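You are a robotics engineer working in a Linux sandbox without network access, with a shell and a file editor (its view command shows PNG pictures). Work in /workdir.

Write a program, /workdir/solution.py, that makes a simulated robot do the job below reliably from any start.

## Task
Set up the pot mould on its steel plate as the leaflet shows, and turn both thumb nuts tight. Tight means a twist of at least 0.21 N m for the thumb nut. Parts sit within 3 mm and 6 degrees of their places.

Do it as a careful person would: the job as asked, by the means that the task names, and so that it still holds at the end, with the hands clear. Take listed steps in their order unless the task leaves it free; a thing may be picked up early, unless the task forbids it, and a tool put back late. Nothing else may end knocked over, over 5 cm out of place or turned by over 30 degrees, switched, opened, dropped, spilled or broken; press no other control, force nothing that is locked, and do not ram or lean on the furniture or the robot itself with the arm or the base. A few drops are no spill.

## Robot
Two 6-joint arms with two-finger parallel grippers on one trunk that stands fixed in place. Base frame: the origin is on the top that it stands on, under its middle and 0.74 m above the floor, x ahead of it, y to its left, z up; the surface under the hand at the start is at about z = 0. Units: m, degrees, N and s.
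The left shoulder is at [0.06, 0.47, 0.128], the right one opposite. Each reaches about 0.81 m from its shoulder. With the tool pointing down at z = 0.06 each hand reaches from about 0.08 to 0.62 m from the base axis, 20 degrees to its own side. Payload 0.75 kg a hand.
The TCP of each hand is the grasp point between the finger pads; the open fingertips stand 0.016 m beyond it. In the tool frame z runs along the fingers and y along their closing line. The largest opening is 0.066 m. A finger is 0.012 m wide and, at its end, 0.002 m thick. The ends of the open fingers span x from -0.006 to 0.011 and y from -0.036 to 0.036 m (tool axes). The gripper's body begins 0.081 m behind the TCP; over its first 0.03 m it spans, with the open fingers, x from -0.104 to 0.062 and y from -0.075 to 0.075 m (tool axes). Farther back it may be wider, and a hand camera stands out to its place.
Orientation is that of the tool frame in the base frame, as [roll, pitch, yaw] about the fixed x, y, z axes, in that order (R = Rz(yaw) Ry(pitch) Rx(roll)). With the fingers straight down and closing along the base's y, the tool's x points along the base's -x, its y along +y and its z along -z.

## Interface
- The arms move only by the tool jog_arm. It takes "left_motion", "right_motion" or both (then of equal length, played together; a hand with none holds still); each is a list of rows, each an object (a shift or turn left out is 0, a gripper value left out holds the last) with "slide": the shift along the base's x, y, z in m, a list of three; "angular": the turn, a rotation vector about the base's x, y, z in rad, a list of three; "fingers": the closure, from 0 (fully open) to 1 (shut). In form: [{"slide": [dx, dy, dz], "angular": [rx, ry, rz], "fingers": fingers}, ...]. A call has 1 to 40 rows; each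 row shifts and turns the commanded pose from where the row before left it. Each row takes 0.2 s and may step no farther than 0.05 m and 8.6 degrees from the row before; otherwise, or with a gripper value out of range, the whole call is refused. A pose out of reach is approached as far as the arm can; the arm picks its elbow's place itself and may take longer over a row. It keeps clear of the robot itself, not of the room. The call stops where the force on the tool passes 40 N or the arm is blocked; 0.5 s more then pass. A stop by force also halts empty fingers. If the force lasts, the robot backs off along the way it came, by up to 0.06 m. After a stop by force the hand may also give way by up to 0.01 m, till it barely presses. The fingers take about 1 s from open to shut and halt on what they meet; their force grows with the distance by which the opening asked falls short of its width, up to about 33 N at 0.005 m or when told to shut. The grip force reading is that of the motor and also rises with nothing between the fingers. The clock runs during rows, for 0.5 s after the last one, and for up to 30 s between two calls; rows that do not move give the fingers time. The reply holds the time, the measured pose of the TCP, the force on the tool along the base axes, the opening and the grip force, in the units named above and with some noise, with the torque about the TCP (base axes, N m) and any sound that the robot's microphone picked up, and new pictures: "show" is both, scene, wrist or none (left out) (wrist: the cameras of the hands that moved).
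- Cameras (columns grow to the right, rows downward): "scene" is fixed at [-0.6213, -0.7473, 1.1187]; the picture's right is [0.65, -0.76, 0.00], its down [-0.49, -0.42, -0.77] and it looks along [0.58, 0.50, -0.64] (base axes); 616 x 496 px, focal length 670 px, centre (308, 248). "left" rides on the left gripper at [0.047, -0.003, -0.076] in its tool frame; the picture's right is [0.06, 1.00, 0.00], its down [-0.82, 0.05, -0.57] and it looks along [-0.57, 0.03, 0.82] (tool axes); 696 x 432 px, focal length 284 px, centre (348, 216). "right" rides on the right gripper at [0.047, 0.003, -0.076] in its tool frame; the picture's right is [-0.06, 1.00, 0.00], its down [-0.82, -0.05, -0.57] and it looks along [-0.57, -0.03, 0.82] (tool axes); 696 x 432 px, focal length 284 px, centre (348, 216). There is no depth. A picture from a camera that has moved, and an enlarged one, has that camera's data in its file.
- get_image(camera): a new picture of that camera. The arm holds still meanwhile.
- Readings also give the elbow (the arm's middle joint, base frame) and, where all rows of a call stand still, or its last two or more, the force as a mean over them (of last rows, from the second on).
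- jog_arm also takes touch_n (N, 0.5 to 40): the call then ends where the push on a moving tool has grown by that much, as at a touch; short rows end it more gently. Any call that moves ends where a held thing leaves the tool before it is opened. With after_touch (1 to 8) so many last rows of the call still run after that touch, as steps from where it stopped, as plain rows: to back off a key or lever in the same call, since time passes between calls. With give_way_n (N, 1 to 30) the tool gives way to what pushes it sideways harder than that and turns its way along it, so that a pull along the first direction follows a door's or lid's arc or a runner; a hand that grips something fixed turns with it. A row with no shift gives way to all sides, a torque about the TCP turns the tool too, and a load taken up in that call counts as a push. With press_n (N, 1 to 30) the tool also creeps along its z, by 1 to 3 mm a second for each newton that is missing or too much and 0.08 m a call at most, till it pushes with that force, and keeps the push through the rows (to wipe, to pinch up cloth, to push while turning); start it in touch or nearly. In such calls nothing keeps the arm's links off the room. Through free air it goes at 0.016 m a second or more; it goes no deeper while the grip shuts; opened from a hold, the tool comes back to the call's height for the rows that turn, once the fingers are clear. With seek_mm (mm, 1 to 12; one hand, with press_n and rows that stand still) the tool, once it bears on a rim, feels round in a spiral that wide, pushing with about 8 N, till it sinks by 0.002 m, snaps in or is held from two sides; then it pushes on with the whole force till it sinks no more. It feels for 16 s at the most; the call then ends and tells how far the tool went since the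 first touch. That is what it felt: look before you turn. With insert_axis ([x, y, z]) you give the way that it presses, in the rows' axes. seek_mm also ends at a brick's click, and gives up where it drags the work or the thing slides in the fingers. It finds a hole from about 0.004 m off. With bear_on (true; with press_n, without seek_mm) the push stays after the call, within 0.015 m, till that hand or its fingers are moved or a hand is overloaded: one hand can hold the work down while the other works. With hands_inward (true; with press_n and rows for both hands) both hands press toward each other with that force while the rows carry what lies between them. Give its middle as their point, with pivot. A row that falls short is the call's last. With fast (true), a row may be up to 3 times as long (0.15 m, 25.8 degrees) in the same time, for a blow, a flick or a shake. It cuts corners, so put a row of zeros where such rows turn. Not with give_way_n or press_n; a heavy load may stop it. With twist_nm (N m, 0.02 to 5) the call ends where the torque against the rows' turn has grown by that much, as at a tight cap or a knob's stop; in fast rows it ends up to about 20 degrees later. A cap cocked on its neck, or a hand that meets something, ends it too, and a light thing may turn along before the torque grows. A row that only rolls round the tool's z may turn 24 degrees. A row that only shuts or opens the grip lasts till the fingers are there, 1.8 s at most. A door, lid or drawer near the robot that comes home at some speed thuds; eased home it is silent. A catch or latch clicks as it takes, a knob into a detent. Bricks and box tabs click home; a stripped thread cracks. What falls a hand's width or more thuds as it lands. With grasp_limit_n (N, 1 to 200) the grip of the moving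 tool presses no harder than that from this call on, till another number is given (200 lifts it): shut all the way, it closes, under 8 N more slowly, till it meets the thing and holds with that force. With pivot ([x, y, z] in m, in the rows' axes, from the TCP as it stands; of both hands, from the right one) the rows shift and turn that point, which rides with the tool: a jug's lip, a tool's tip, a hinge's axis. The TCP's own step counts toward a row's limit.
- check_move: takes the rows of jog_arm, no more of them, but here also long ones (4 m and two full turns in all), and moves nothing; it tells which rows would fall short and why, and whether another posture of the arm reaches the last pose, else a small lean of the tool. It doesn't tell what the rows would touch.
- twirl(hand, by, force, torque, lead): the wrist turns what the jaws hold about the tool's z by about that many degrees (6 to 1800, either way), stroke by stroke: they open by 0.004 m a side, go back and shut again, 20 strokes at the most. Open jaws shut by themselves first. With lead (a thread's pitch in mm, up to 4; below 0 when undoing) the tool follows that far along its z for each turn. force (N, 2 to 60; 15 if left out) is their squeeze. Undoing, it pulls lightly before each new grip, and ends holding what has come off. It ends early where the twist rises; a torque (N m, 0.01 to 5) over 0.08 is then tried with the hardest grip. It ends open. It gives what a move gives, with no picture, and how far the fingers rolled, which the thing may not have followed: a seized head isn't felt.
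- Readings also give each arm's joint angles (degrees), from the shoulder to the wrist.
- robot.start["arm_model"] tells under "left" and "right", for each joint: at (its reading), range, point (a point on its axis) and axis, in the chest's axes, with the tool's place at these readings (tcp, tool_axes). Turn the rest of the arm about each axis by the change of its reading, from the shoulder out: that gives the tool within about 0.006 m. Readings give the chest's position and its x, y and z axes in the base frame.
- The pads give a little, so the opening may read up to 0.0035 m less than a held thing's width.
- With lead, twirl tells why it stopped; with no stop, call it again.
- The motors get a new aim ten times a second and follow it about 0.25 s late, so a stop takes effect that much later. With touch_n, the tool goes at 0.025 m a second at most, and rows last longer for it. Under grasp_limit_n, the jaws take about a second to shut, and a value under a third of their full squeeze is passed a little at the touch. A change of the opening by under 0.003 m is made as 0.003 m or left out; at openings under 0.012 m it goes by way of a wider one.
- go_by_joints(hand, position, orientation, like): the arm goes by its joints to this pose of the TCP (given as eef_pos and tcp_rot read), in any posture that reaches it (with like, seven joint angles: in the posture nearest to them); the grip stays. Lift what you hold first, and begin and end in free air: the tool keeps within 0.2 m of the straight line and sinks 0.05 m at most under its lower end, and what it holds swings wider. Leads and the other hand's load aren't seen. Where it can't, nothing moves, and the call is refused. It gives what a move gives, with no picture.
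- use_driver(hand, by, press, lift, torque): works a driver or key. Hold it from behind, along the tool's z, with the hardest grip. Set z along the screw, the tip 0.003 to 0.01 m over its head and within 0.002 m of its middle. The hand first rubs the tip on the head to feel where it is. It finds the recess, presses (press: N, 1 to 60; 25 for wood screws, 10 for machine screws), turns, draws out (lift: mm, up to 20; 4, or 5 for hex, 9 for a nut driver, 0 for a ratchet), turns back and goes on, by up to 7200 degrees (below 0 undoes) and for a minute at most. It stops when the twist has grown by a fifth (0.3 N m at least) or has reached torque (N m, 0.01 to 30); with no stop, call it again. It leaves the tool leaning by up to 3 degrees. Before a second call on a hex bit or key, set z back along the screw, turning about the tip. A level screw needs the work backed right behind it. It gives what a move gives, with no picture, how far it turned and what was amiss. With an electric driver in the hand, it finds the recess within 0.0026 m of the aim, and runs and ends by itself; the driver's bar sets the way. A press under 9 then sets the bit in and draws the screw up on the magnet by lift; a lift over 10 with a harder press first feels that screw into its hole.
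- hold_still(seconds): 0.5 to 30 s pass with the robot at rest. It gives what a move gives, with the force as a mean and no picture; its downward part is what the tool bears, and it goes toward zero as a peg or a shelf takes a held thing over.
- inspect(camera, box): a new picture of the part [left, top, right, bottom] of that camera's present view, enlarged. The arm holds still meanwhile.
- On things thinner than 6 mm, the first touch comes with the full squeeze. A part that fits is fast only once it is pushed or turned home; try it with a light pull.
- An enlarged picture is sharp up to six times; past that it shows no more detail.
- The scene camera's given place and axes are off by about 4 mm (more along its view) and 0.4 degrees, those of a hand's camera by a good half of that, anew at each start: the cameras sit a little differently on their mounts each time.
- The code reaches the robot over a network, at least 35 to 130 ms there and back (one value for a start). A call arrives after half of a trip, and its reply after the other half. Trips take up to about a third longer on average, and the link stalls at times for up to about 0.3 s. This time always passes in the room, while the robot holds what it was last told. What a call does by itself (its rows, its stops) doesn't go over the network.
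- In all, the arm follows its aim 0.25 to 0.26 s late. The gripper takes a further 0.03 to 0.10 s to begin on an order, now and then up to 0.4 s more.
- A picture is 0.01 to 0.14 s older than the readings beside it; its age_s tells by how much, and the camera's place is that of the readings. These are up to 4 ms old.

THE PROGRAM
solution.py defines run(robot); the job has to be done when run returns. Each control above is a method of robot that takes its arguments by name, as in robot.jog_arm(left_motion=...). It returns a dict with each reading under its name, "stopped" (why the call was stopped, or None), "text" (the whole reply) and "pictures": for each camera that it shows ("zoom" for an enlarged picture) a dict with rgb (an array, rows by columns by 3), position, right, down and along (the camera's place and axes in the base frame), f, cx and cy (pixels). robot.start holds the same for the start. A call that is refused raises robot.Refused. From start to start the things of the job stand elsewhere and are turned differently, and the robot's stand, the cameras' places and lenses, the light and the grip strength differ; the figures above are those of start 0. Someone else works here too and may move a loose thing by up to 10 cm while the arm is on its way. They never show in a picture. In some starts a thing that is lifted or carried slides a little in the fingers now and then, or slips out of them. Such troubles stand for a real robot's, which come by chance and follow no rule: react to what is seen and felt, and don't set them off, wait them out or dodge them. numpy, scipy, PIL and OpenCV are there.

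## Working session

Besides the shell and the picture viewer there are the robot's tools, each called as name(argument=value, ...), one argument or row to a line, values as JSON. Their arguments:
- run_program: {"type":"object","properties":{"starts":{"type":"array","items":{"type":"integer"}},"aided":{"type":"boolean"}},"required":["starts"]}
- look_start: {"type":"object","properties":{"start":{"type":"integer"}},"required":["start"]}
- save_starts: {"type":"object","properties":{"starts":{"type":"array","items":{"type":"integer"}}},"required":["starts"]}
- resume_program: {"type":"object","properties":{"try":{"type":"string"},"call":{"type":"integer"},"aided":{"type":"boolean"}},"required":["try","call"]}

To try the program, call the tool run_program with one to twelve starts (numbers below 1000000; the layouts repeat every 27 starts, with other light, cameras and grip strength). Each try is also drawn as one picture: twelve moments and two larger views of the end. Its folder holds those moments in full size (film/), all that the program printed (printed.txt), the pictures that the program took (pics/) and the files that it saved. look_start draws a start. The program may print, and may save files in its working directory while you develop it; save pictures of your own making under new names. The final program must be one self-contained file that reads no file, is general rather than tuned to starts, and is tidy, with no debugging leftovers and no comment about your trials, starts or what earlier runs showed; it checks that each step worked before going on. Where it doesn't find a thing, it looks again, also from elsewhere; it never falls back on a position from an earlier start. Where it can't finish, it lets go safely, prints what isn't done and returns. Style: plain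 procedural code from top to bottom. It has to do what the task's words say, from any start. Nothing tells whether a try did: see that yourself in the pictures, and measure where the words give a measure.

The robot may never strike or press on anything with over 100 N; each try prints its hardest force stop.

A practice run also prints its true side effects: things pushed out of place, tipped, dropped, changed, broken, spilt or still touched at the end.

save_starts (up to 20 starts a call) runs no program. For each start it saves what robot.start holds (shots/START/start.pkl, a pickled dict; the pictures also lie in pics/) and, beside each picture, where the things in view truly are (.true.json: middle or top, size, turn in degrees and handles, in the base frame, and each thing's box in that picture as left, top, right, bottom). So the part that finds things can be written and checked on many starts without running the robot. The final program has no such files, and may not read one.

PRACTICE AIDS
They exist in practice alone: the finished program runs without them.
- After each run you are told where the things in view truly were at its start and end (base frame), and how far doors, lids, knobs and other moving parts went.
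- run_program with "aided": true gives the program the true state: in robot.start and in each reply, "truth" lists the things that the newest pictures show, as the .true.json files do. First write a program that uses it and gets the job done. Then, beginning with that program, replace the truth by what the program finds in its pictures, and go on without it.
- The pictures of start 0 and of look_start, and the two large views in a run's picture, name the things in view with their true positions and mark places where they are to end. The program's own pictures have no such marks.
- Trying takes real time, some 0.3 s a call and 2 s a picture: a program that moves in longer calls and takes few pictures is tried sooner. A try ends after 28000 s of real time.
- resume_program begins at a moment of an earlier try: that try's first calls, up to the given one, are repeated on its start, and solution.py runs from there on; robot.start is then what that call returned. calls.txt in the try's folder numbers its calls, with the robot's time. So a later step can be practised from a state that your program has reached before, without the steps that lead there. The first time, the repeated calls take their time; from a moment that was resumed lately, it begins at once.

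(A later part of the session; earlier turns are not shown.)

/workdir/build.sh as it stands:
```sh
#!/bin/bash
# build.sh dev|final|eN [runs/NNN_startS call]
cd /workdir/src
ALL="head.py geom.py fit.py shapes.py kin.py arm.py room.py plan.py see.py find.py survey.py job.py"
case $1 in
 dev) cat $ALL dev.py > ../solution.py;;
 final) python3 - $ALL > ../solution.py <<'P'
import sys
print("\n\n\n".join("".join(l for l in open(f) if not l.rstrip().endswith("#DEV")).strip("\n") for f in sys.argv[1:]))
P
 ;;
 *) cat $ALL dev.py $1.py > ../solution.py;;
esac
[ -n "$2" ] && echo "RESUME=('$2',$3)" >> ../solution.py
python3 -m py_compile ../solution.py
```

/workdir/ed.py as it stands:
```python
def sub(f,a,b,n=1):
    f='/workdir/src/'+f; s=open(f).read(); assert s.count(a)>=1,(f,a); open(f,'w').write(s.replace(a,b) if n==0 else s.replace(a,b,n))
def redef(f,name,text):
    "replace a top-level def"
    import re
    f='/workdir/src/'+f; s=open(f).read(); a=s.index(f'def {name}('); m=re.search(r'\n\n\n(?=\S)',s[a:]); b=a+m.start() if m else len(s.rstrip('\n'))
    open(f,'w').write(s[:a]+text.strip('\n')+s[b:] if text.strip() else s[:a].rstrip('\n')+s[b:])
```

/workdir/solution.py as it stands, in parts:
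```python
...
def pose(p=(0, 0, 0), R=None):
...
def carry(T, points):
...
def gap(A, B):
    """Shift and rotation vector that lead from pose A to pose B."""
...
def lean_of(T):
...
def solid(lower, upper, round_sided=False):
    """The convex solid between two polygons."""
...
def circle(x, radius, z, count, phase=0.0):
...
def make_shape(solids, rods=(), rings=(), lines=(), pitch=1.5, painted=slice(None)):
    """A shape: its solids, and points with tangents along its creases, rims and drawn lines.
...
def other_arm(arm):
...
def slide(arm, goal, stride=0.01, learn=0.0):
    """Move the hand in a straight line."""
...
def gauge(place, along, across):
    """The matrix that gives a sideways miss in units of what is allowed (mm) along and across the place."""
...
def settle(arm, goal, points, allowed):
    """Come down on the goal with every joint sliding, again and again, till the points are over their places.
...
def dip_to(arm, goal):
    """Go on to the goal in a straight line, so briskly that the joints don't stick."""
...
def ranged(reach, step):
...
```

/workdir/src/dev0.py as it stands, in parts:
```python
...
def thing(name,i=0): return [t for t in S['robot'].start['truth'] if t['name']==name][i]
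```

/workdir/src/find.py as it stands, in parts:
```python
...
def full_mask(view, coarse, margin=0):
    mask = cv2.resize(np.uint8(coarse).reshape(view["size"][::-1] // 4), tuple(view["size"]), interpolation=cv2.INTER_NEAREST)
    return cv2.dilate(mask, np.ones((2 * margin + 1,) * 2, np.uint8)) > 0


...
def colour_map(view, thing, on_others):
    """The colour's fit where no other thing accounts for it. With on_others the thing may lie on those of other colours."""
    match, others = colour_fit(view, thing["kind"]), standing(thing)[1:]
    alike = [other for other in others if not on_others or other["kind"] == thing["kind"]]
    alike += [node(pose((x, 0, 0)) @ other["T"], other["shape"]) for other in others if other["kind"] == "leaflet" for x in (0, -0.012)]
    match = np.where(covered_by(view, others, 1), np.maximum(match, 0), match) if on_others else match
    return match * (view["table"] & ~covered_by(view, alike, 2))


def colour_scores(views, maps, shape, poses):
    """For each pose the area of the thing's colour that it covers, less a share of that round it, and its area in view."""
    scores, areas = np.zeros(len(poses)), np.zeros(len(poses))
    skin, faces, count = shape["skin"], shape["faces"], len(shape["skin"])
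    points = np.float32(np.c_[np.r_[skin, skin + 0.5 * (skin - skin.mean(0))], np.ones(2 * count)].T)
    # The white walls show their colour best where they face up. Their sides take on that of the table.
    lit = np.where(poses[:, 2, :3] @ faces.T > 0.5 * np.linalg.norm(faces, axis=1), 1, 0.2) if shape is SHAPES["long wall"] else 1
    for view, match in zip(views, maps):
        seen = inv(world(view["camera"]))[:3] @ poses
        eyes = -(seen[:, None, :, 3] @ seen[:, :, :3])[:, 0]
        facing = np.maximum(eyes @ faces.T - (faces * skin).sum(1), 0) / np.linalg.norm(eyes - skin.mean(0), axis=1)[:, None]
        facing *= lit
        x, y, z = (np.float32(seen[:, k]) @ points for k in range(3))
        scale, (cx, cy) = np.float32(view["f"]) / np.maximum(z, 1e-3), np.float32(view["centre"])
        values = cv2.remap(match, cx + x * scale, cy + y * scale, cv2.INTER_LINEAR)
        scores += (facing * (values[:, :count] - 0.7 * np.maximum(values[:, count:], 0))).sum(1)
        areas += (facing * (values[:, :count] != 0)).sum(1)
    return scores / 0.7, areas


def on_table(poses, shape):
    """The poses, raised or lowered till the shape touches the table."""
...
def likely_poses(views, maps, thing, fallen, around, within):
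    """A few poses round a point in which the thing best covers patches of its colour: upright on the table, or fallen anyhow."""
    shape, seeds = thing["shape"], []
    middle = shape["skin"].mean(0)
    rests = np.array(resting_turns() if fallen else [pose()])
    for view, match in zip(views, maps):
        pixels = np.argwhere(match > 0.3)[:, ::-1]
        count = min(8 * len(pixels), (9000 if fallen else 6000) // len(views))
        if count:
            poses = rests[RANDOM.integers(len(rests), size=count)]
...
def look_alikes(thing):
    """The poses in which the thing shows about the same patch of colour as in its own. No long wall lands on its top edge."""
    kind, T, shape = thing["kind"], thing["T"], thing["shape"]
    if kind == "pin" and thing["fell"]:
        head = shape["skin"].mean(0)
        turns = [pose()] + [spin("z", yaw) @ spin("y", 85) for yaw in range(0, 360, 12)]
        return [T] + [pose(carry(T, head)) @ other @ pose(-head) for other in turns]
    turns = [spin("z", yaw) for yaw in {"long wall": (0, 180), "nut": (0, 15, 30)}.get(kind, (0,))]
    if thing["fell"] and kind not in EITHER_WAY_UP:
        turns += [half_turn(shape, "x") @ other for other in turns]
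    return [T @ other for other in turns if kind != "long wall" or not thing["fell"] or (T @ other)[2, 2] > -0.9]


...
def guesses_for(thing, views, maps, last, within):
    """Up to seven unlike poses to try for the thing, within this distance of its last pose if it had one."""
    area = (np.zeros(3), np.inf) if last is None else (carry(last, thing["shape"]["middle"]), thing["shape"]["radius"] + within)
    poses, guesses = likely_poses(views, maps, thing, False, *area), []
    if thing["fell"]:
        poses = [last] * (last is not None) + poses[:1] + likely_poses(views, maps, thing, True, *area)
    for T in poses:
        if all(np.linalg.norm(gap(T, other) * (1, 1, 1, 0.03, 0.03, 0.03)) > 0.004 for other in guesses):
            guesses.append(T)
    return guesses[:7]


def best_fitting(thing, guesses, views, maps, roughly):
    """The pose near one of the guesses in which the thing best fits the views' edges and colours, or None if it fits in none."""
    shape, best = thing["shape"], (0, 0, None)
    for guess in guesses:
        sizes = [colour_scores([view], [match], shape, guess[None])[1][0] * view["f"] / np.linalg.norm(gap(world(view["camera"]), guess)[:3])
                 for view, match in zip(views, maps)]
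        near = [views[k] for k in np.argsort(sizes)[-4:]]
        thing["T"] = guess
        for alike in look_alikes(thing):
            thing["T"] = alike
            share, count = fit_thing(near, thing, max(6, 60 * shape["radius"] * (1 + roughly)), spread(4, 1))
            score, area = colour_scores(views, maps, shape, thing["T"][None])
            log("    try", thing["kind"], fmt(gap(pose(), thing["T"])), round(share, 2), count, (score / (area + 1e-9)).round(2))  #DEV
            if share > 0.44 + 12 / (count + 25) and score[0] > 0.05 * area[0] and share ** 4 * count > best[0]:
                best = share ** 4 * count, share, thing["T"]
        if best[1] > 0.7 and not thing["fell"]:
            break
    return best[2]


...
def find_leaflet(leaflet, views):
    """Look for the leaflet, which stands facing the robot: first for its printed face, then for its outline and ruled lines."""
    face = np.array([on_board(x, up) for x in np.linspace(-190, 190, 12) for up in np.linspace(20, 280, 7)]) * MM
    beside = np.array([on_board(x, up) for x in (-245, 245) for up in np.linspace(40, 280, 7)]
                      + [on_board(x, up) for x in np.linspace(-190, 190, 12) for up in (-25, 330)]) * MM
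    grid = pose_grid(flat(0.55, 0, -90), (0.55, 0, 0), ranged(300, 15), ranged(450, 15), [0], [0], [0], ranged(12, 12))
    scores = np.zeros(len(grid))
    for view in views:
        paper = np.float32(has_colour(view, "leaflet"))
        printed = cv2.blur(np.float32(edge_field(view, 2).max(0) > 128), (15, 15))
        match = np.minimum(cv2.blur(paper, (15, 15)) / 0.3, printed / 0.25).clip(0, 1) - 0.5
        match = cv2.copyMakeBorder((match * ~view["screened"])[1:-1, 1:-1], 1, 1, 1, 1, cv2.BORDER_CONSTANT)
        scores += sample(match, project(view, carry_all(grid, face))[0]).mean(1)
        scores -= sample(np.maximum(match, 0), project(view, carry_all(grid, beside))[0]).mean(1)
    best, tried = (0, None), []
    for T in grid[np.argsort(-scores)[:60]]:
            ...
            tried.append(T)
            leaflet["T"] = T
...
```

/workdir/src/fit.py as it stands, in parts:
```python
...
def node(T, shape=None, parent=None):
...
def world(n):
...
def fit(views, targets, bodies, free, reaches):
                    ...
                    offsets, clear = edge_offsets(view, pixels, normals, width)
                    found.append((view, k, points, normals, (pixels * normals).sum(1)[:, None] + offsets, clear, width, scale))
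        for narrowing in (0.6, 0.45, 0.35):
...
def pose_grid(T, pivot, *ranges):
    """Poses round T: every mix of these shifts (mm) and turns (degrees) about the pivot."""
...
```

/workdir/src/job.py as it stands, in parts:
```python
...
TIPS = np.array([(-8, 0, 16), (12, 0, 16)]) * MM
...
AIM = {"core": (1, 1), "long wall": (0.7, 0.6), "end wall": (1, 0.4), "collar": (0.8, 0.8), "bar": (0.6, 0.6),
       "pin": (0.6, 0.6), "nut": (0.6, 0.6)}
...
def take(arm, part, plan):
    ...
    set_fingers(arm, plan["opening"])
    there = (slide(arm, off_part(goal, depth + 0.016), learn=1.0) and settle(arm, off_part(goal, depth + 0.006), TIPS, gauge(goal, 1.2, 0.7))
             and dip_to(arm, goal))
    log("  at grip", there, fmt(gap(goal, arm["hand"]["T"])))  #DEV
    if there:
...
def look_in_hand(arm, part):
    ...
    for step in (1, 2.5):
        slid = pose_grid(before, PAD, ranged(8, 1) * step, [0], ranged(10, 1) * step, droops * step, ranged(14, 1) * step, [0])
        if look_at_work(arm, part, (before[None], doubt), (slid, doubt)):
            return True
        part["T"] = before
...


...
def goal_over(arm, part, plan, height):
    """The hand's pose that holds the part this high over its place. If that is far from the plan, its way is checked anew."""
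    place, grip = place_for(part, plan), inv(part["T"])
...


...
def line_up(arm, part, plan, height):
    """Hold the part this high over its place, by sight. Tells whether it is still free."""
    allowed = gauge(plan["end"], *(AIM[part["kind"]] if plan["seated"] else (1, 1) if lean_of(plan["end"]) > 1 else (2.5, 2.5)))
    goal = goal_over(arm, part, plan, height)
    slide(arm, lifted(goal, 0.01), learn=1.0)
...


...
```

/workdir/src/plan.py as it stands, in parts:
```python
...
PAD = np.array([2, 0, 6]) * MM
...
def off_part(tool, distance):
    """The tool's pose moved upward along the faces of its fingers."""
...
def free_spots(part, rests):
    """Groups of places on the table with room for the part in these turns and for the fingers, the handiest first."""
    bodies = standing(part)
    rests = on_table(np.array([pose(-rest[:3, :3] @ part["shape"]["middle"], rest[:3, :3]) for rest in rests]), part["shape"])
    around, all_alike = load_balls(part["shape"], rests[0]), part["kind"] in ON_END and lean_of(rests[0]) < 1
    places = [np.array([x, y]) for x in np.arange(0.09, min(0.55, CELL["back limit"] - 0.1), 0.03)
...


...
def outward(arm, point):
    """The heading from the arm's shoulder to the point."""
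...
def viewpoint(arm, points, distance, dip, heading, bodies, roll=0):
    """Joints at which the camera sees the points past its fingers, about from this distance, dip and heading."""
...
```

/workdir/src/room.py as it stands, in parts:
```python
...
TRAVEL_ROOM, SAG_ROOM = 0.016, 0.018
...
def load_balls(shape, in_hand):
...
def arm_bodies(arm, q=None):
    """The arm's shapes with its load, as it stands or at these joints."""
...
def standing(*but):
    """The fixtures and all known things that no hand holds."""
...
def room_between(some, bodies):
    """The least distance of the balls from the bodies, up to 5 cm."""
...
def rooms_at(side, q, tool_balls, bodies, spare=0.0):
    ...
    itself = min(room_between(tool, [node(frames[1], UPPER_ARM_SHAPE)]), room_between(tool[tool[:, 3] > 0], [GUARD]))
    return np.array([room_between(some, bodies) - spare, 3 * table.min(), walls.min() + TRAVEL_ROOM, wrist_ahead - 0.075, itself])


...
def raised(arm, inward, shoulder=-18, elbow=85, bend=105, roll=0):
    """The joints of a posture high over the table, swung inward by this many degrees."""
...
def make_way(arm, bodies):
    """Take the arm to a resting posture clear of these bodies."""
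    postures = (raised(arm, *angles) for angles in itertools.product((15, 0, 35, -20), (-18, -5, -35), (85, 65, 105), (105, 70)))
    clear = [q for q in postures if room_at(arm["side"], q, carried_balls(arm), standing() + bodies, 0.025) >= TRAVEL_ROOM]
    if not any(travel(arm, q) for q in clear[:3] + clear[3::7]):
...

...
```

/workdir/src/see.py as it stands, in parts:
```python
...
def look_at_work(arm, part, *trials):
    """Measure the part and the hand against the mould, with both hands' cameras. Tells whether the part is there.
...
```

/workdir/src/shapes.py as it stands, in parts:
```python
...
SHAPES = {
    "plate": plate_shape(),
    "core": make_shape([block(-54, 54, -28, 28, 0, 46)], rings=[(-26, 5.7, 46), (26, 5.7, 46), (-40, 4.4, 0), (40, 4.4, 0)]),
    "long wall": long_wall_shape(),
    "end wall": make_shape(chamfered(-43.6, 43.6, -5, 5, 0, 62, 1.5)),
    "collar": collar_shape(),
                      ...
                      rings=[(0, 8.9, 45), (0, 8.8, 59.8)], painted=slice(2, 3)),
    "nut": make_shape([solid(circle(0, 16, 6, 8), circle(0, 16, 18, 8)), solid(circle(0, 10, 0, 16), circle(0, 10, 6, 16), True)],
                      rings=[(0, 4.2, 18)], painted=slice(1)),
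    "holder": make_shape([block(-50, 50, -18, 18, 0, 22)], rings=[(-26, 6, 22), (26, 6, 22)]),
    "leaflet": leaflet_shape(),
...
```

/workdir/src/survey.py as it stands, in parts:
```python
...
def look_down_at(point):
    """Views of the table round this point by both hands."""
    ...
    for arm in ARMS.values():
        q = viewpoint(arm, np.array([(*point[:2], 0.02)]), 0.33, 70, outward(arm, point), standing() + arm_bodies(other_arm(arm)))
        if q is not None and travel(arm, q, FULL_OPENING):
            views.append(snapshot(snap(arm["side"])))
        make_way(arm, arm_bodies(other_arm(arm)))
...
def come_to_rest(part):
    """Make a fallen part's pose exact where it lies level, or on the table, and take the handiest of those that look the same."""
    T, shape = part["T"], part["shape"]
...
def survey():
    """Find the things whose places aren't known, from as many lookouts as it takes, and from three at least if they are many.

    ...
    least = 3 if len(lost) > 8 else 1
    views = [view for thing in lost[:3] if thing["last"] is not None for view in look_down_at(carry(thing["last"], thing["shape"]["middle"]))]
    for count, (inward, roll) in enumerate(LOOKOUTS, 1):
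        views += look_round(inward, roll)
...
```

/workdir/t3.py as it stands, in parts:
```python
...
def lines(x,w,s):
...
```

```bash
cd /workdir && python3 - <<'E'
from ed import *
sub('fit.py','''                    found.append((view, k, points, normals, (pixels * normals).sum(1)[:, None] + offsets, clear, width, scale))''',
'''                    places = (pixels * normals).sum(1)[:, None] + offsets
                    found.append((view, k, points, normals, places, clear, width, scale))''')
sub('shapes.py','''    "nut": make_shape([solid(circle(0, 16, 6, 8), circle(0, 16, 18, 8)), solid(circle(0, 10, 0, 16), circle(0, 10, 6, 16), True)],
''','''    "nut": make_shape([solid(circle(0, 16, 6, 8), circle(0, 16, 18, 8)),
                       solid(circle(0, 10, 0, 16), circle(0, 10, 6, 16), True)],
''')
sub('room.py','''    return np.array([room_between(some, bodies) - spare, 3 * table.min(), walls.min() + TRAVEL_ROOM, wrist_ahead - 0.075, itself])''',
'''    things = room_between(some, bodies) - spare
    return np.array([things, 3 * table.min(), walls.min() + TRAVEL_ROOM, wrist_ahead - 0.075, itself])''')
sub('room.py','''    postures = (raised(arm, *angles) for angles in itertools.product((15, 0, 35, -20), (-18, -5, -35), (85, 65, 105), (105, 70)))
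''','''    choices = itertools.product((15, 0, 35, -20), (-18, -5, -35), (85, 65, 105), (105, 70))
    postures = (raised(arm, *angles) for angles in choices)
''')
sub('plan.py','''    bodies = standing(part)
    rests = on_table(np.array([pose(-rest[:3, :3] @ part["shape"]["middle"], rest[:3, :3]) for rest in rests]), part["shape"])
    around, all_alike = load_balls(part["shape"], rests[0]),''','''    bodies, shape = standing(part), part["shape"]
    rests = on_table(np.array([pose(-rest[:3, :3] @ shape["middle"], rest[:3, :3]) for rest in rests]), shape)
    around, all_alike = load_balls(shape, rests[0]),''')
sub('find.py','''    mask = cv2.resize(np.uint8(coarse).reshape(view["size"][::-1] // 4), tuple(view["size"]), interpolation=cv2.INTER_NEAREST)
''','''    small = np.uint8(coarse).reshape(view["size"][::-1] // 4)
    mask = cv2.resize(small, tuple(view["size"]), interpolation=cv2.INTER_NEAREST)
''')
sub('find.py','''    alike += [node(pose((x, 0, 0)) @ other["T"], other["shape"]) for other in others if other["kind"] == "leaflet" for x in (0, -0.012)]
''','''    alike += [node(pose((x, 0, 0)) @ other["T"], other["shape"])
              for other in others if other["kind"] == "leaflet" for x in (0, -0.012)]
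''')
sub('find.py','''    lit = np.where(poses[:, 2, :3] @ faces.T > 0.5 * np.linalg.norm(faces, axis=1), 1, 0.2) if shape is SHAPES["long wall"] else 1
''','''    upward = poses[:, 2, :3] @ faces.T > 0.5 * np.linalg.norm(faces, axis=1)
    lit = np.where(upward, 1, 0.2) if shape is SHAPES["long wall"] else 1
''')
sub('find.py','''A few poses round a point in which the thing best covers patches of its colour: upright on the table, or fallen anyhow.''','''A few poses round a point in which the thing best covers patches of its colour: upright, or fallen anyhow.''')
sub('find.py','''The poses in which the thing shows about the same patch of colour as in its own. No long wall lands on its top edge.''','''The poses in which the thing shows about the same patch of colour. No long wall lands on its top edge.''')
sub('find.py','''    area = (np.zeros(3), np.inf) if last is None else (carry(last, thing["shape"]["middle"]), thing["shape"]["radius"] + within)
''','''    shape = thing["shape"]
    area = (np.zeros(3), np.inf) if last is None else (carry(last, shape["middle"]), shape["radius"] + within)
''')
sub('find.py','''The pose near one of the guesses in which the thing best fits the views' edges and colours, or None if it fits in none.''','''The pose near one of the guesses in which the thing best fits the views' edges and colours, or None.''')
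sub('find.py','''        sizes = [colour_scores([view], [match], shape, guess[None])[1][0] * view["f"] / np.linalg.norm(gap(world(view["camera"]), guess)[:3])
                 for view, match in zip(views, maps)]
''','''        sizes = [colour_scores([view], [match], shape, guess[None])[1][0] * view["f"]
                 / np.linalg.norm(gap(world(view["camera"]), guess)[:3]) for view, match in zip(views, maps)]
''')
sub('find.py','''Look for the leaflet, which stands facing the robot: first for its printed face, then for its outline and ruled lines.''','''Look for the leaflet, which faces the robot: first for its print, then for its outline and ruled lines.''')
sub('survey.py','''        q = viewpoint(arm, np.array([(*point[:2], 0.02)]), 0.33, 70, outward(arm, point), standing() + arm_bodies(other_arm(arm)))
''','''        q = viewpoint(arm, np.array([(*point[:2], 0.02)]), 0.33, 70, outward(arm, point),
                      standing() + arm_bodies(other_arm(arm)))
''')
sub('survey.py','''Make a fallen part's pose exact where it lies level, or on the table, and take the handiest of those that look the same.''','''Make a fallen part's pose exact where it lies level or on the table. Of like poses, take the handiest.''')
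sub('survey.py','''Find the things whose places aren't known, from as many lookouts as it takes, and from three at least if they are many.''','''Find the things whose places aren't known, from as many lookouts as it takes: three at least for many.''')
sub('survey.py','''    views = [view for thing in lost[:3] if thing["last"] is not None for view in look_down_at(carry(thing["last"], thing["shape"]["middle"]))]
''','''    last_places = [carry(thing["last"], thing["shape"]["middle"]) for thing in lost[:3] if thing["last"] is not None]
    views = [view for place in last_places for view in look_down_at(place)]
''')
sub('job.py','''    there = (slide(arm, off_part(goal, depth + 0.016), learn=1.0) and settle(arm, off_part(goal, depth + 0.006), TIPS, gauge(goal, 1.2, 0.7))
             and dip_to(arm, goal))
''','''    there = (slide(arm, off_part(goal, depth + 0.016), learn=1.0)
             and settle(arm, off_part(goal, depth + 0.006), TIPS, gauge(goal, 1.2, 0.7)) and dip_to(arm, goal))
''')
sub('job.py','''        slid = pose_grid(before, PAD, ranged(8, 1) * step, [0], ranged(10, 1) * step, droops * step, ranged(14, 1) * step, [0])
''','''        slid = pose_grid(before, PAD, ranged(8, 1) * step, [0], ranged(10, 1) * step,
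                         droops * step, ranged(14, 1) * step, [0])
''')
sub('job.py','''The hand's pose that holds the part this high over its place. If that is far from the plan, its way is checked anew.''','''The hand's pose that holds the part this high over its place. Far from the plan, its way is checked anew.''')
sub('job.py','''    allowed = gauge(plan["end"], *(AIM[part["kind"]] if plan["seated"] else (1, 1) if lean_of(plan["end"]) > 1 else (2.5, 2.5)))
''','''    loose_aim = (1, 1) if lean_of(plan["end"]) > 1 else (2.5, 2.5)
    allowed = gauge(plan["end"], *(AIM[part["kind"]] if plan["seated"] else loose_aim))
''')
E
./build.sh final; python3 lint.py; awk '{ if (length($0)>125) print NR": "$0}' solution.py; grep -n "^# \|^    # " solution.py | head -40; grep -n -i "trial\|start [0-9]\|debug\|log(" solution.py | grep -v np.log; sed -n 1,25p solution.py
```

```text
unused top: ['run']
20:# ---------------------------------------------------------------- poses
81:# ---------------------------------------------------------------- shapes (given in mm)
163:# ---------------------------------------------------------------- matching shapes to pictures
164:# A node is a pose that hangs on a parent node (or on the base frame), with or without a shape.
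165:# A view is a picture with the node of its camera.
373:# ---------------------------------------------------------------- the parts and the hands
374:# A part's origin is the middle of its foot; x runs along it. A long wall's grooves face +y.
469:# ---------------------------------------------------------------- the arms' geometry
470:# Joints, the same for both arms (rad): waist, shoulder, elbow, forearm roll, wrist bend, tool roll.
507:# ---------------------------------------------------------------- the arms' state and plain moves
508:# An arm's "q" are its true joints: those that it reads plus the errors found by sight. Its "trim"
509:# is what the last look showed the hand to be off from there.
703:# ---------------------------------------------------------------- keeping clear
704:# The moving arm is covered by balls (x, y, z, radius), which are tried against the shapes.
874:# ---------------------------------------------------------------- choosing grips and viewpoints
881:# The turns that stand a part on end, or in which the round kinds lie.
919:# These kinds are let go this far over their seats, to slide down by themselves: a hand would tip the long walls.
1072:# ---------------------------------------------------------------- looking and measuring
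1077:# The share of its outline that each kind has to show at a close look.
1325:# ---------------------------------------------------------------- finding things by colour and outline
1326:# A colour is log(red / green), log(blue / green) and log(green), each less that of the table.
1433:    # The white walls show their colour best where they face up. Their sides take on that of the table.
1608:# ---------------------------------------------------------------- getting to know the table
1768:# ---------------------------------------------------------------- moving one part
1771:# The height over the plate's foot at which each kind first meets the mould on its way down.
1773:# How nearly (mm) each kind has to be lined up for that, along and across itself.
2022:# ---------------------------------------------------------------- turning a nut
2125:# ---------------------------------------------------------------- the job
2210:# ---------------------------------------------------------------- setbacks
2285:# ---------------------------------------------------------------- from the start to the end
1289:def look_at_work(arm, part, *trials):
1292:    A trial holds poses to try for the part, in the frame that it hangs on, and six standard deviations.
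1293:    A later trial counts only if it fits clearly better."""
1307:    for poses, doubt in trials:
1326:# A colour is log(red / green), log(blue / green) and log(green), each less that of the table.
"""Set up the pot mould on its steel plate and turn both thumb nuts tight.

The arms first learn their own errors by looking at the plate, and find every part by its colour and outline.
One hand then moves one part at a time, in the leaflet's order, while the other hand's camera watches from the
side. Each part is measured in the fingers and again in its seat. What has slipped, fallen or been moved is looked
for anew. The nuts are turned stroke by stroke till the wrist feels them tight. run(), at the end, is the way in.
"""
import itertools

import cv2
import numpy as np
from scipy.linalg import block_diag
from scipy.optimize import least_squares
from scipy.spatial import ConvexHull
from scipy.spatial.transform import Rotation

MM = 0.001


# ---------------------------------------------------------------- poses

def pose(p=(0, 0, 0), R=None):
    T = np.eye(4)
    T[:3, 3] = p
    if R is not None:
```

```bash
cd /workdir && python3 - <<'E'
from ed import *
sub('see.py','def look_at_work(arm, part, *trials):','def look_at_work(arm, part, *searches):')
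sub('see.py','A trial holds poses to try','A search holds poses to try')
sub('see.py','A later trial counts only','A later search counts only')
sub('see.py','for poses, doubt in trials:','for poses, doubt in searches:')
E
./build.sh dev && timeout 100 python3 t10.py 5 | cut -c1-200; ./build.sh final; python3 lint.py
```

```text
5 7s cor:r0/0.1 lon:r28/2.0 lon:l36/2.5 end:l28/2.4 end~:l10/3.5 end:r10/0.7 col:r0/0.1@83z12w8 bar:r0/0.1 pin:l28/1.3 pin:l36/2.9 nut:l10/0.2 Tl0:325 nut:r28/1.3 Tr0:330
unused top: ['run']
```

run_program(
  starts=[146,149,151,153,154,155,156,157],
)

```text
start 146: the program ran to its end; ended at 1620 s after 762 calls; force stops 0; side effects: none; picture: runs/059_start146/film.png
truly, at the start (base frame, m): mould plate middle [0.277, 0.006, 0.051], turned -92.0 degrees; mould core middle [0.021, -0.242, 0.023], turned 112.0 degrees; long wall middle [0.049, 0.252, 0.031], turned 159.0 degrees; end wall middle [0.267, 0.332, 0.031], turned -105.0 degrees; long wall middle [0.193, 0.291, 0.031], turned -87.0 degrees; end wall middle [0.395, 0.103, 0.031], turned -87.0 degrees; collar middle [0.437, -0.304, 0.006], turned -173.0 degrees; clamp bar middle [0.146, -0.018, 0.007], turned -97.0 degrees; drain pin middle [0.264, 0.2, 0.03], turned 138.0 degrees; drain pin middle [0.443, -0.039, 0.03], turned 81.0 degrees; thumb nut middle [0.373, 0.206, 0.009], turned -10.0 degrees; thumb nut middle [0.494, -0.067, 0.009], turned -25.0 degrees; leaflet middle [0.541, 0.234, 0.133], turned -90.0 degrees; pin holder middle [0.368, 0.355, 0.011], turned -90.0 degrees
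truly, at the end (base frame, m): mould plate middle [0.277, 0.006, 0.051], turned -92.0 degrees; mould core middle [0.277, 0.007, 0.033], turned 88.0 degrees; long wall middle [0.229, 0.008, 0.041], turned -92.0 degrees; end wall middle [0.279, 0.073, 0.041], turned 178.0 degrees; long wall middle [0.325, 0.005, 0.041], turned 88.0 degrees; end wall middle [0.275, -0.06, 0.041], turned -2.0 degrees; collar middle [0.277, 0.006, 0.046], turned -92.0 degrees; clamp bar middle [0.277, 0.007, 0.079], turned -92.0 degrees; drain pin middle [0.279, 0.033, 0.074], turned 133.0 degrees; drain pin middle [0.276, -0.019, 0.074], turned 101.0 degrees; thumb nut middle [0.281, 0.114, 0.095], turned -69.0 degrees; thumb nut middle [0.273, -0.102, 0.095], turned -22.0 degrees; pin holder middle [0.368, 0.355, 0.011], turned -90.0 degrees; leaflet middle [0.541, 0.234, 0.133], turned -90.0 degrees
The mould is set up and both nuts are tight.

start 149: the program ran to its end; ended at 2112 s after 953 calls; force stops 0; side effects: none; picture: runs/059_start149/film.png
truly, at the start (base frame, m): mould plate middle [0.411, -0.045, 0.051], turned -85.0 degrees; mould core middle [0.14, -0.093, 0.023], turned 131.0 degrees; long wall middle [0.084, 0.102, 0.031], turned 12.0 degrees; end wall middle [0.324, 0.241, 0.031], turned -124.0 degrees; long wall middle [0.229, 0.325, 0.031], turned -4.0 degrees; end wall middle [0.398, 0.162, 0.031], turned -124.0 degrees; collar middle [0.582, -0.301, 0.006], turned 98.0 degrees; clamp bar middle [0.283, -0.003, 0.007], turned -87.0 degrees; drain pin middle [0.127, 0.242, 0.03], turned 48.0 degrees; drain pin middle [0.228, 0.379, 0.03], turned -178.0 degrees; thumb nut middle [0.21, 0.43, 0.009], turned -130.0 degrees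; thumb nut middle [0.404, 0.385, 0.009], turned 77.0 degrees; pin holder middle [0.468, 0.355, 0.011], turned -90.0 degrees; leaflet middle [0.64, 0.336, 0.133], turned -91.0 degrees
truly, at the end (base frame, m): mould plate middle [0.411, -0.045, 0.051], turned -85.0 degrees; mould core middle [0.411, -0.044, 0.033], turned 95.0 degrees; long wall middle [0.363, -0.049, 0.041], turned -85.0 degrees; end wall middle [0.405, 0.021, 0.041], turned -175.0 degrees; long wall middle [0.459, -0.041, 0.041], turned 95.0 degrees; end wall middle [0.417, -0.11, 0.041], turned 5.0 degrees; collar middle [0.411, -0.045, 0.046], turned 95.0 degrees; clamp bar middle [0.412, -0.045, 0.079], turned -85.0 degrees; drain pin middle [0.414, -0.07, 0.074], turned -43.0 degrees; drain pin middle [0.409, -0.019, 0.074], turned -131.0 degrees; thumb nut middle [0.421, -0.152, 0.095], turned 119.0 degrees; thumb nut middle [0.402, 0.063, 0.095], turned -25.0 degrees; pin holder middle [0.468, 0.355, 0.011], turned -90.0 degrees; leaflet middle [0.64, 0.336, 0.133], turned -91.0 degrees
Setback: the end wall has slipped out of the fingers
The mould is set up and both nuts are tight.

start 151: the program ran to its end; ended at 1874 s after 877 calls; force stops 0; side effects: none; picture: runs/059_start151/film.png
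truly, at the start (base frame, m): mould plate middle [0.182, -0.065, 0.051], turned -93.0 degrees; mould core middle [0.046, -0.282, 0.023], turned -90.0 degrees; long wall middle [-0.106, 0.24, 0.031], turned 110.0 degrees; end wall middle [0.084, 0.262, 0.031], turned -87.0 degrees; long wall middle [0.048, 0.192, 0.031], turned 94.0 degrees; end wall middle [0.229, 0.147, 0.031], turned -92.0 degrees; collar middle [0.296, -0.339, 0.006], turned 48.0 degrees; clamp bar middle [-0.128, -0.27, 0.007], turned 113.0 degrees; drain pin middle [0.002, 0.309, 0.03], turned 101.0 degrees; drain pin middle [0.168, 0.353, 0.03], turned 135.0 degrees; thumb nut middle [0.317, 0.051, 0.009], turned 136.0 degrees; thumb nut middle [0.325, -0.054, 0.009], turned 51.0 degrees; leaflet middle [0.365, 0.309, 0.133], turned -94.0 degrees; pin holder middle [0.218, 0.305, 0.011], turned -90.0 degrees
truly, at the end (base frame, m): mould plate middle [0.182, -0.065, 0.051], turned -93.0 degrees; mould core middle [0.182, -0.065, 0.033], turned -93.0 degrees; long wall middle [0.23, -0.068, 0.041], turned 87.0 degrees; end wall middle [0.177, -0.131, 0.041], turned 177.0 degrees; long wall middle [0.133, -0.063, 0.041], turned -93.0 degrees; end wall middle [0.185, 0.001, 0.041], turned -3.0 degrees; collar middle [0.181, -0.066, 0.046], turned 87.0 degrees; clamp bar middle [0.182, -0.066, 0.079], turned 87.0 degrees; drain pin middle [0.181, -0.092, 0.074], turned -115.0 degrees; drain pin middle [0.184, -0.04, 0.074], turned 103.0 degrees; thumb nut middle [0.188, 0.043, 0.095], turned 112.0 degrees; thumb nut middle [0.175, -0.173, 0.095], turned -34.0 degrees; leaflet middle [0.365, 0.309, 0.133], turned -94.0 degrees; pin holder middle [0.218, 0.305, 0.011], turned -90.0 degrees
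The mould is set up and both nuts are tight.

start 153: the program ran to its end; ended at 1804 s after 845 calls; force stops 0; side effects: none; picture: runs/059_start153/film.png
truly, at the start (base frame, m): mould plate middle [0.338, -0.05, 0.051], turned -90.0 degrees; mould core middle [0.18, -0.232, 0.023], turned -17.0 degrees; long wall middle [0.249, 0.253, 0.031], turned 81.0 degrees; end wall middle [0.337, 0.297, 0.031], turned -94.0 degrees; long wall middle [0.225, 0.027, 0.031], turned 87.0 degrees; end wall middle [0.399, 0.154, 0.031], turned -65.0 degrees; collar middle [0.459, -0.332, 0.006], turned -18.0 degrees; clamp bar middle [0.164, 0.048, 0.007], turned -95.0 degrees; drain pin middle [0.464, 0.1, 0.03], turned 52.0 degrees; drain pin middle [0.343, 0.188, 0.03], turned 152.0 degrees; thumb nut middle [0.301, 0.379, 0.009], turned -90.0 degrees; thumb nut middle [0.524, -0.084, 0.009], turned 75.0 degrees; pin holder middle [0.418, 0.305, 0.011], turned -90.0 degrees; leaflet middle [0.598, 0.247, 0.133], turned -89.0 degrees
truly, at the end (base frame, m): mould plate middle [0.338, -0.05, 0.051], turned -90.0 degrees; mould core middle [0.338, -0.05, 0.033], turned -90.0 degrees; long wall middle [0.29, -0.05, 0.041], turned -90.0 degrees; end wall middle [0.338, -0.116, 0.041], turned -179.0 degrees; long wall middle [0.386, -0.05, 0.041], turned 90.0 degrees; end wall middle [0.338, 0.016, 0.041], turned 0.0 degrees; collar middle [0.338, -0.05, 0.046], turned -90.0 degrees; clamp bar middle [0.338, -0.05, 0.079], turned -90.0 degrees; drain pin middle [0.338, -0.076, 0.074], turned 23.0 degrees; drain pin middle [0.338, -0.024, 0.074], turned 132.0 degrees; thumb nut middle [0.338, 0.058, 0.095], turned -171.0 degrees; thumb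 nut middle [0.338, -0.158, 0.095], turned 67.0 degrees; pin holder middle [0.418, 0.305, 0.011], turned -90.0 degrees; leaflet middle [0.598, 0.247, 0.133], turned -89.0 degrees
The mould is set up and both nuts are tight.

start 154: the program ran to its end; ended at 2125 s after 917 calls; force stops 0; side effects: none; picture: runs/059_start154/film.png
truly, at the start (base frame, m): mould plate middle [0.392, -0.015, 0.051], turned -98.0 degrees; mould core middle [0.188, -0.272, 0.023], turned -62.0 degrees; long wall middle [0.132, 0.169, 0.031], turned -6.0 degrees; end wall middle [0.423, 0.27, 0.031], turned -89.0 degrees; long wall middle [0.271, 0.298, 0.031], turned 72.0 degrees; end wall middle [0.364, 0.259, 0.031], turned -60.0 degrees; collar middle [0.429, -0.366, 0.006], turned 101.0 degrees; clamp bar middle [0.248, -0.001, 0.007], turned -93.0 degrees; drain pin middle [0.384, 0.335, 0.03], turned -5.0 degrees; drain pin middle [0.234, 0.429, 0.03], turned -86.0 degrees; thumb nut middle [0.376, 0.384, 0.009], turned 145.0 degrees; thumb nut middle [0.565, -0.07, 0.009], turned 70.0 degrees; pin holder middle [0.468, 0.355, 0.011], turned -90.0 degrees; leaflet middle [0.619, 0.371, 0.133], turned -94.0 degrees
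truly, at the end (base frame, m): mould plate middle [0.392, -0.015, 0.051], turned -98.0 degrees; mould core middle [0.392, -0.015, 0.033], turned -98.0 degrees; long wall middle [0.44, -0.022, 0.041], turned 82.0 degrees; end wall middle [0.382, -0.08, 0.041], turned 172.0 degrees; long wall middle [0.344, -0.008, 0.041], turned -98.0 degrees; end wall middle [0.402, 0.05, 0.041], turned -9.0 degrees; collar middle [0.392, -0.015, 0.046], turned 82.0 degrees; clamp bar middle [0.392, -0.014, 0.079], turned -98.0 degrees; drain pin middle [0.396, 0.011, 0.074], turned -27.0 degrees; drain pin middle [0.388, -0.04, 0.074], turned -35.0 degrees; thumb nut middle [0.407, 0.092, 0.095], turned 109.0 degrees; thumb nut middle [0.377, -0.122, 0.095], turned 61.0 degrees; pin holder middle [0.468, 0.355, 0.011], turned -90.0 degrees; leaflet middle [0.619, 0.371, 0.133], turned -94.0 degrees
Setback: the long wall has slipped out of the fingers
The mould is set up and both nuts are tight.

start 155: the program ran to its end; ended at 2809 s after 1470 calls; force stops 1, the hardest at 40 N; side effects: none; picture: runs/059_start155/film.png
truly, at the start (base frame, m): mould plate middle [0.478, -0.096, 0.051], turned 3.0 degrees; mould core middle [0.094, -0.182, 0.023], turned 87.0 degrees; long wall middle [0.216, 0.22, 0.031], turned -90.0 degrees; end wall middle [0.366, 0.214, 0.031], turned -92.0 degrees; long wall middle [0.121, 0.136, 0.031], turned -78.0 degrees; end wall middle [0.416, 0.072, 0.031], turned -122.0 degrees; collar middle [0.385, -0.371, 0.006], turned -34.0 degrees; clamp bar middle [0.212, 0.004, 0.007], turned -85.0 degrees; drain pin middle [0.416, 0.211, 0.03], turned 138.0 degrees; drain pin middle [0.219, 0.346, 0.03], turned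 -147.0 degrees; thumb nut middle [0.309, 0.031, 0.009], turned -113.0 degrees; thumb nut middle [0.295, 0.159, 0.009], turned 8.0 degrees; pin holder middle [0.418, 0.305, 0.011], turned -90.0 degrees; leaflet middle [0.595, 0.25, 0.133], turned -92.0 degrees
truly, at the end (base frame, m): mould plate middle [0.479, -0.095, 0.051], turned 3.0 degrees; mould core middle [0.479, -0.095, 0.033], turned 4.0 degrees; long wall middle [0.482, -0.143, 0.041], turned 3.0 degrees; end wall middle [0.545, -0.091, 0.041], turned -86.0 degrees; long wall middle [0.476, -0.047, 0.041], turned -177.0 degrees; end wall middle [0.413, -0.099, 0.041], turned -86.0 degrees; collar middle [0.479, -0.095, 0.046], turned 3.0 degrees; clamp bar middle [0.479, -0.094, 0.079], turned 3.0 degrees; drain pin middle [0.453, -0.096, 0.074], turned 18.0 degrees; drain pin middle [0.505, -0.093, 0.074], turned 116.0 degrees; thumb nut middle [0.371, -0.101, 0.095], turned -152.0 degrees; thumb nut middle [0.587, -0.089, 0.095], turned -64.0 degrees; pin holder middle [0.418, 0.305, 0.011], turned -90.0 degrees; leaflet middle [0.595, 0.25, 0.133], turned -92.0 degrees
The mould is set up and both nuts are tight.

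start 156: the program ran to its end; ended at 1860 s after 847 calls; force stops 0; side effects: none; picture: runs/059_start156/film.png
truly, at the start (base frame, m): mould plate middle [0.338, -0.05, 0.051], turned -90.0 degrees; mould core middle [0.172, -0.207, 0.023], turned 125.0 degrees; long wall middle [0.175, 0.266, 0.031], turned -18.0 degrees; end wall middle [0.286, 0.287, 0.031], turned -87.0 degrees; long wall middle [0.352, 0.439, 0.031], turned -101.0 degrees; end wall middle [0.321, 0.155, 0.031], turned -97.0 degrees; collar middle [0.482, -0.336, 0.006], turned 8.0 degrees; clamp bar middle [0.17, 0.019, 0.007], turned -82.0 degrees; drain pin middle [0.262, 0.154, 0.03], turned -72.0 degrees; drain pin middle [0.406, 0.132, 0.03], turned 134.0 degrees; thumb nut middle [0.454, 0.2, 0.009], turned 93.0 degrees; thumb nut middle [0.465, -0.156, 0.009], turned -64.0 degrees; pin holder middle [0.418, 0.305, 0.011], turned -90.0 degrees; leaflet middle [0.603, 0.242, 0.133], turned -90.0 degrees
truly, at the end (base frame, m): mould plate middle [0.338, -0.05, 0.051], turned -90.0 degrees; mould core middle [0.338, -0.049, 0.033], turned 91.0 degrees; long wall middle [0.386, -0.049, 0.041], turned 90.0 degrees; end wall middle [0.338, 0.017, 0.041], turned -180.0 degrees; long wall middle [0.29, -0.049, 0.041], turned -90.0 degrees; end wall middle [0.338, -0.115, 0.041], turned 180.0 degrees; collar middle [0.338, -0.049, 0.046], turned 90.0 degrees; clamp bar middle [0.339, -0.049, 0.079], turned -90.0 degrees; drain pin middle [0.338, -0.023, 0.074], turned -71.0 degrees; drain pin middle [0.338, -0.075, 0.074], turned 106.0 degrees; thumb nut middle [0.338, 0.058, 0.095], turned 54.0 degrees; thumb nut middle [0.338, -0.158, 0.095], turned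 -66.0 degrees; pin holder middle [0.418, 0.305, 0.011], turned -90.0 degrees; leaflet middle [0.603, 0.242, 0.133], turned -90.0 degrees
The mould is set up and both nuts are tight.

start 157: the program ran to its end; ended at 1981 s after 930 calls; force stops 0; side effects: none; picture: runs/059_start157/film.png
truly, at the start (base frame, m): mould plate middle [0.28, -0.019, 0.051], turned -87.0 degrees; mould core middle [0.058, -0.196, 0.023], turned 59.0 degrees; long wall middle [0.309, 0.297, 0.031], turned 91.0 degrees; end wall middle [0.243, 0.297, 0.031], turned -103.0 degrees; long wall middle [0.078, 0.304, 0.031], turned -19.0 degrees; end wall middle [0.201, 0.187, 0.031], turned -97.0 degrees; collar middle [0.408, -0.275, 0.006], turned -96.0 degrees; clamp bar middle [0.118, 0.0, 0.007], turned -71.0 degrees; drain pin middle [0.066, 0.225, 0.03], turned 98.0 degrees; drain pin middle [0.415, 0.339, 0.03], turned 154.0 degrees; thumb nut middle [0.346, 0.158, 0.009], turned -24.0 degrees; thumb nut middle [0.464, -0.087, 0.009], turned 49.0 degrees; pin holder middle [0.368, 0.355, 0.011], turned -90.0 degrees; leaflet middle [0.544, 0.3, 0.133], turned -90.0 degrees
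truly, at the end (base frame, m): mould plate middle [0.28, -0.019, 0.051], turned -87.0 degrees; mould core middle [0.28, -0.019, 0.033], turned 92.0 degrees; long wall middle [0.327, -0.016, 0.041], turned 93.0 degrees; end wall middle [0.277, 0.047, 0.041], turned -177.0 degrees; long wall middle [0.232, -0.021, 0.041], turned -87.0 degrees; end wall middle [0.283, -0.085, 0.041], turned 3.0 degrees; collar middle [0.28, -0.019, 0.046], turned -87.0 degrees; clamp bar middle [0.28, -0.019, 0.079], turned -87.0 degrees; drain pin middle [0.281, -0.045, 0.074], turned 5.0 degrees; drain pin middle [0.279, 0.007, 0.074], turned 110.0 degrees; thumb nut middle [0.275, 0.089, 0.095], turned -76.0 degrees; thumb nut middle [0.285, -0.127, 0.095], turned 28.0 degrees; pin holder middle [0.368, 0.355, 0.011], turned -90.0 degrees; leaflet middle [0.544, 0.3, 0.133], turned -90.0 degrees
The mould is set up and both nuts are tight.
```

```bash
cd /workdir && cp solution.py sol_059.py; grep -l "PLAN tighten [a-z]* -\?[1-9]" runs/05[348]*/log.txt runs/048*/log.txt; for f in runs/058_start174 runs/054_start128; do echo == $f; awk '/PLAN tighten/{n++} n==2' $f/log.txt | grep -E "PLAN tighten|twist|RESULT|stroke|nut at|!!" | sed -E 's/k[0-9]+ //g; s/ +/ /g' | cut -c1-90 | tail -42; done; head -c 900 shots/0/pics/000_scene.true.json
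```

```text
runs/054_start128/log.txt
runs/058_start174/log.txt
runs/048_start147/log.txt
== runs/058_start174
[1640] stroke 257 167 False 0.03 0.0286 -0.7 0.2 -2.4 / 1.1 2.2 0.3
[1644] nut at 90.6 145 
[1665] stroke 257 167 False -0.0 0.0286 0.1 -0.3 -0.8 / 1.0 1.9 0.3
[1670] nut at 90.3 145 
[1692] stroke 257 167 False -0.06 0.0286 -0.8 -0.1 -3.7 / 1.3 2.3 0.4
[1696] nut at 89.9 145 
[1716] stroke 257 167 False -0.03 0.0286 -0.1 -0.1 -0.5 / 0.9 1.5 0.3
[1720] nut at 89.6 144 
[1741] stroke 257 167 False -0.03 0.0286 -0.9 0.4 -0.4 / 0.9 1.7 0.2
[1745] nut at 89.3 145 
[1765] stroke 257 167 False 0.06 0.0286 -0.1 0.1 -0.8 / 1.0 1.9 0.3
[1769] nut at 89.0 144 
[1794] stroke 257 166 False -0.07 0.0286 -0.2 0.1 2.5 / 1.2 1.9 0.3
[1798] nut at 88.6 144 
[1820] stroke 256 167 False 0.07 0.0286 -0.5 0.2 -1.4 / 0.8 1.7 0.2
[1824] nut at 88.3 145 
[1850] stroke 257 167 False -0.06 0.0286 -0.5 0.2 -2.6 / 0.9 2.1 0.2
[1854] nut at 88.0 144 
[1874] stroke 257 166 False -0.04 0.0286 -0.5 0.1 -0.1 / 0.9 1.9 0.2
[1878] nut at 87.7 144 
[1903] stroke 257 167 False 0.0 0.0286 0.1 -0.2 1.1 / 1.0 1.7 0.3
[1907] nut at 87.3 144 
[1929] stroke 257 167 False -0.08 0.0286 0.0 -0.4 -2.3 / 0.8 1.9 0.2
[1933] nut at 87.0 144 
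[1958] stroke 257 166 False -0.1 0.0286 -0.5 0.1 -1.4 / 0.8 1.6 0.2
[1962] nut at 86.7 144 
[1983] stroke 257 166 False -0.08 0.0286 -0.4 0.2 -0.2 / 1.0 1.8 0.3
[1987] nut at 86.4 144 
[2010] stroke 256 166 False -0.02 0.0286 0.2 -0.1 -0.1 / 1.2 1.6 0.4
[2014] nut at 86.1 144 
[2032] !! right 21 ['stopped in row 6 (right hand): the torque grew by the amount asked; t
[2032] stroke 256 234 True -0.12 0.0286 0.0 -0.2 -0.7 / -0.2 0.1 -0.0
[2037] nut at 85.8 -148 
[2052] twist 233 0.21 0.0286 -0.2 -0.1 -1.2 / -0.0 -0.3 0.7
[2053] twist 231 0.39 0.0286 -0.5 -0.1 -1.2 / 0.0 -0.4 1.4
[2054] twist 229 0.28 0.0286 -0.5 -0.0 -1.2 / -0.2 -0.6 0.9
[2055] twist 227 0.31 0.0286 -0.4 -0.2 -1.3 / -0.1 -0.8 1.5
[2056] twist 225 0.3 0.0286 -0.5 -0.1 -1.3 / -0.3 -0.7 1.4
[2057] twist 223 0.36 0.0286 -0.3 -0.2 -1.3 / -0.3 -0.8 1.6
[2058] twist 221 0.38 0.0286 -0.3 -0.2 -1.3 / -0.5 -0.9 1.6
[2062] nut at 85.8 -159 
[2062] RESULT tighten -108.3 -1.6 85.8 / 0.0 -0.0 19.4 
== runs/054_start128
[2712] twist 207 -0.17 0.0286 -2.2 -0.9 -1.9 / -0.1 -0.6 0.3
[2713] twist 205 -0.08 0.0286 -2.2 -0.9 -2.0 / -0.2 -0.5 0.5
[2714] twist 203 -0.15 0.0286 -2.2 -0.9 -1.9 / -0.2 -0.8 0.4
[2715] twist 201 -0.04 0.0286 -2.2 -0.7 -1.9 / -0.2 -0.8 0.6
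[2716] twist 199 -0.07 0.0286 -2.2 -0.7 -1.9 / -0.2 -0.8 0.6
[2717] twist 197 -0.0 0.0286 -2.3 -0.6 -1.9 / -0.2 -1.1 0.7
[2718] twist 195 -0.07 0.0286 -2.3 -0.5 -1.9 / -0.2 -1.1 0.7
[2719] twist 193 -0.13 0.0286 -2.4 -0.4 -1.9 / -0.2 -1.1 0.6
[2720] twist 191 -0.14 0.0286 -2.2 -0.3 -1.9 / -0.2 -1.2 0.5
[2721] twist 189 -0.1 0.0286 -2.2 -0.1 -2.0 / -0.4 -0.9 0.3
[2722] twist 187 -0.19 0.0286 -2.0 -0.0 -2.0 / -0.5 -0.8 0.5
[2723] twist 185 -0.02 0.0286 -2.0 -0.0 -1.9 / -0.5 -1.0 0.6
[2727] nut at 86.2 163 
[2743] stroke 231 180 False -0.19 0.0286 0.1 -0.0 -1.1 / 0.1 -1.2 0.0
[2747] nut at 86.0 157 
[2767] !! right 11 ['stopped in row 10 (right hand): the torque grew by the amount asked; 
[2767] stroke 225 187 True -0.15 0.0286 0.9 0.0 3.5 / -0.5 -1.5 -0.5
[2771] nut at 86.0 165 
[2784] twist 230 0.08 0.0286 -0.4 0.5 -2.4 / -0.2 -0.0 0.9
[2785] twist 228 0.04 0.0286 -0.4 0.5 -2.3 / -0.1 -0.2 0.4
[2786] twist 226 0.07 0.0286 -0.3 0.5 -2.3 / -0.2 -0.1 0.7
[2787] twist 224 0.01 0.0286 -0.7 0.5 -2.5 / 0.1 -0.4 0.6
[2788] twist 222 0.04 0.0286 -0.6 0.5 -2.4 / -0.0 -0.2 0.7
[2789] twist 220 0.09 0.0286 -0.6 0.4 -2.5 / 0.1 -0.5 0.8
[2790] twist 218 -0.0 0.0286 -0.4 0.4 -2.1 / 0.0 -0.4 0.7
[2791] twist 216 0.01 0.0286 -0.4 0.3 -2.2 / -0.0 -0.5 0.8
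[2792] twist 214 0.12 0.0286 -0.5 0.3 -2.2 / 0.0 -0.6 1.1
[2793] twist 212 -0.05 0.0286 -0.5 0.3 -2.5 / 0.0 -0.8 0.7
[2794] twist 210 -0.07 0.0286 -0.5 0.3 -2.5 / 0.1 -0.8 0.8
[2795] twist 208 0.13 0.0286 -0.5 0.2 -2.5 / 0.1 -0.9 1.5
[2796] twist 206 0.07 0.0286 -0.0 0.5 -2.4 / -0.1 -0.7 1.4
[2797] twist 204 0.03 0.0286 -0.1 0.4 -2.4 / -0.0 -1.0 1.3
[2798] twist 202 0.12 0.0286 -0.1 0.4 -2.4 / -0.1 -0.9 1.5
[2799] twist 200 0.05 0.0286 -0.4 0.2 -2.4 / -0.1 -1.1 1.2
[2800] twist 198 0.09 0.0286 -0.4 0.1 -2.4 / -0.1 -1.2 1.7
[2801] twist 196 0.15 0.0286 -0.3 0.2 -2.4 / -0.1 -1.3 1.5
[2802] twist 194 0.16 0.0286 -0.2 0.1 -2.5 / -0.1 -1.3 1.6
[2803] twist 192 0.15 0.0287 -0.2 0.2 -2.5 / -0.3 -1.6 1.5
[2804] twist 190 0.31 0.0289 0.3 0.4 -2.5 / -0.9 -1.3 2.1
[2805] twist 188 0.49 0.0291 0.6 0.4 -2.6 / -1.3 -1.3 2.7
[2809] nut at 86.0 172 
[2809] RESULT tighten -108.0 -0.0 86.0 / 0.0 0.0 -10.8 
{"time_s": 0.0, "things": [{"name": "mould plate", "centre": [0.348, -0.043, 0.051], "size": [0.26, 0.16, 0.102], "yaw": -93.0, "tilt": 0, "foot_top_z": [0.0, 0.102], "box": [283, 233, 406, 330]}, {"name": "mould core", "centre": [0.191, -0.24, 0.023], "size": [0.108, 0.056, 0.046], "yaw": -156.0, "tilt": 0, "foot_top_z": [0.0, 0.046], "box": [352, 329, 390, 386]}, {"name": "long wall", "centre": [0.361, 0.443, 0.031], "size": [0.156, 0.016, 0.062], "yaw": -18.0, "tilt": 0, "foot_top_z": [0.0, 0.062], "box": [179, 178, 234, 215]}, {"name": "end wall", "centre": [0.329, 0.305, 0.031], "size": [0.087, 0.01, 0.062], "yaw": -76.0, "tilt": 0, "foot_top_z": [0.0, 0.062], "box": [219, 207, 251, 236]}, {"name": "long wall", "centre": [0.287, 0.311, 0.031], "size": [0.156, 0.016, 0.062], "yaw": -90.0, "tilt": 0, "foot_top_z": [0.0, 0.062], "box": [200, 207, 246, 251]}, {"name": "end wall", "centr
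```

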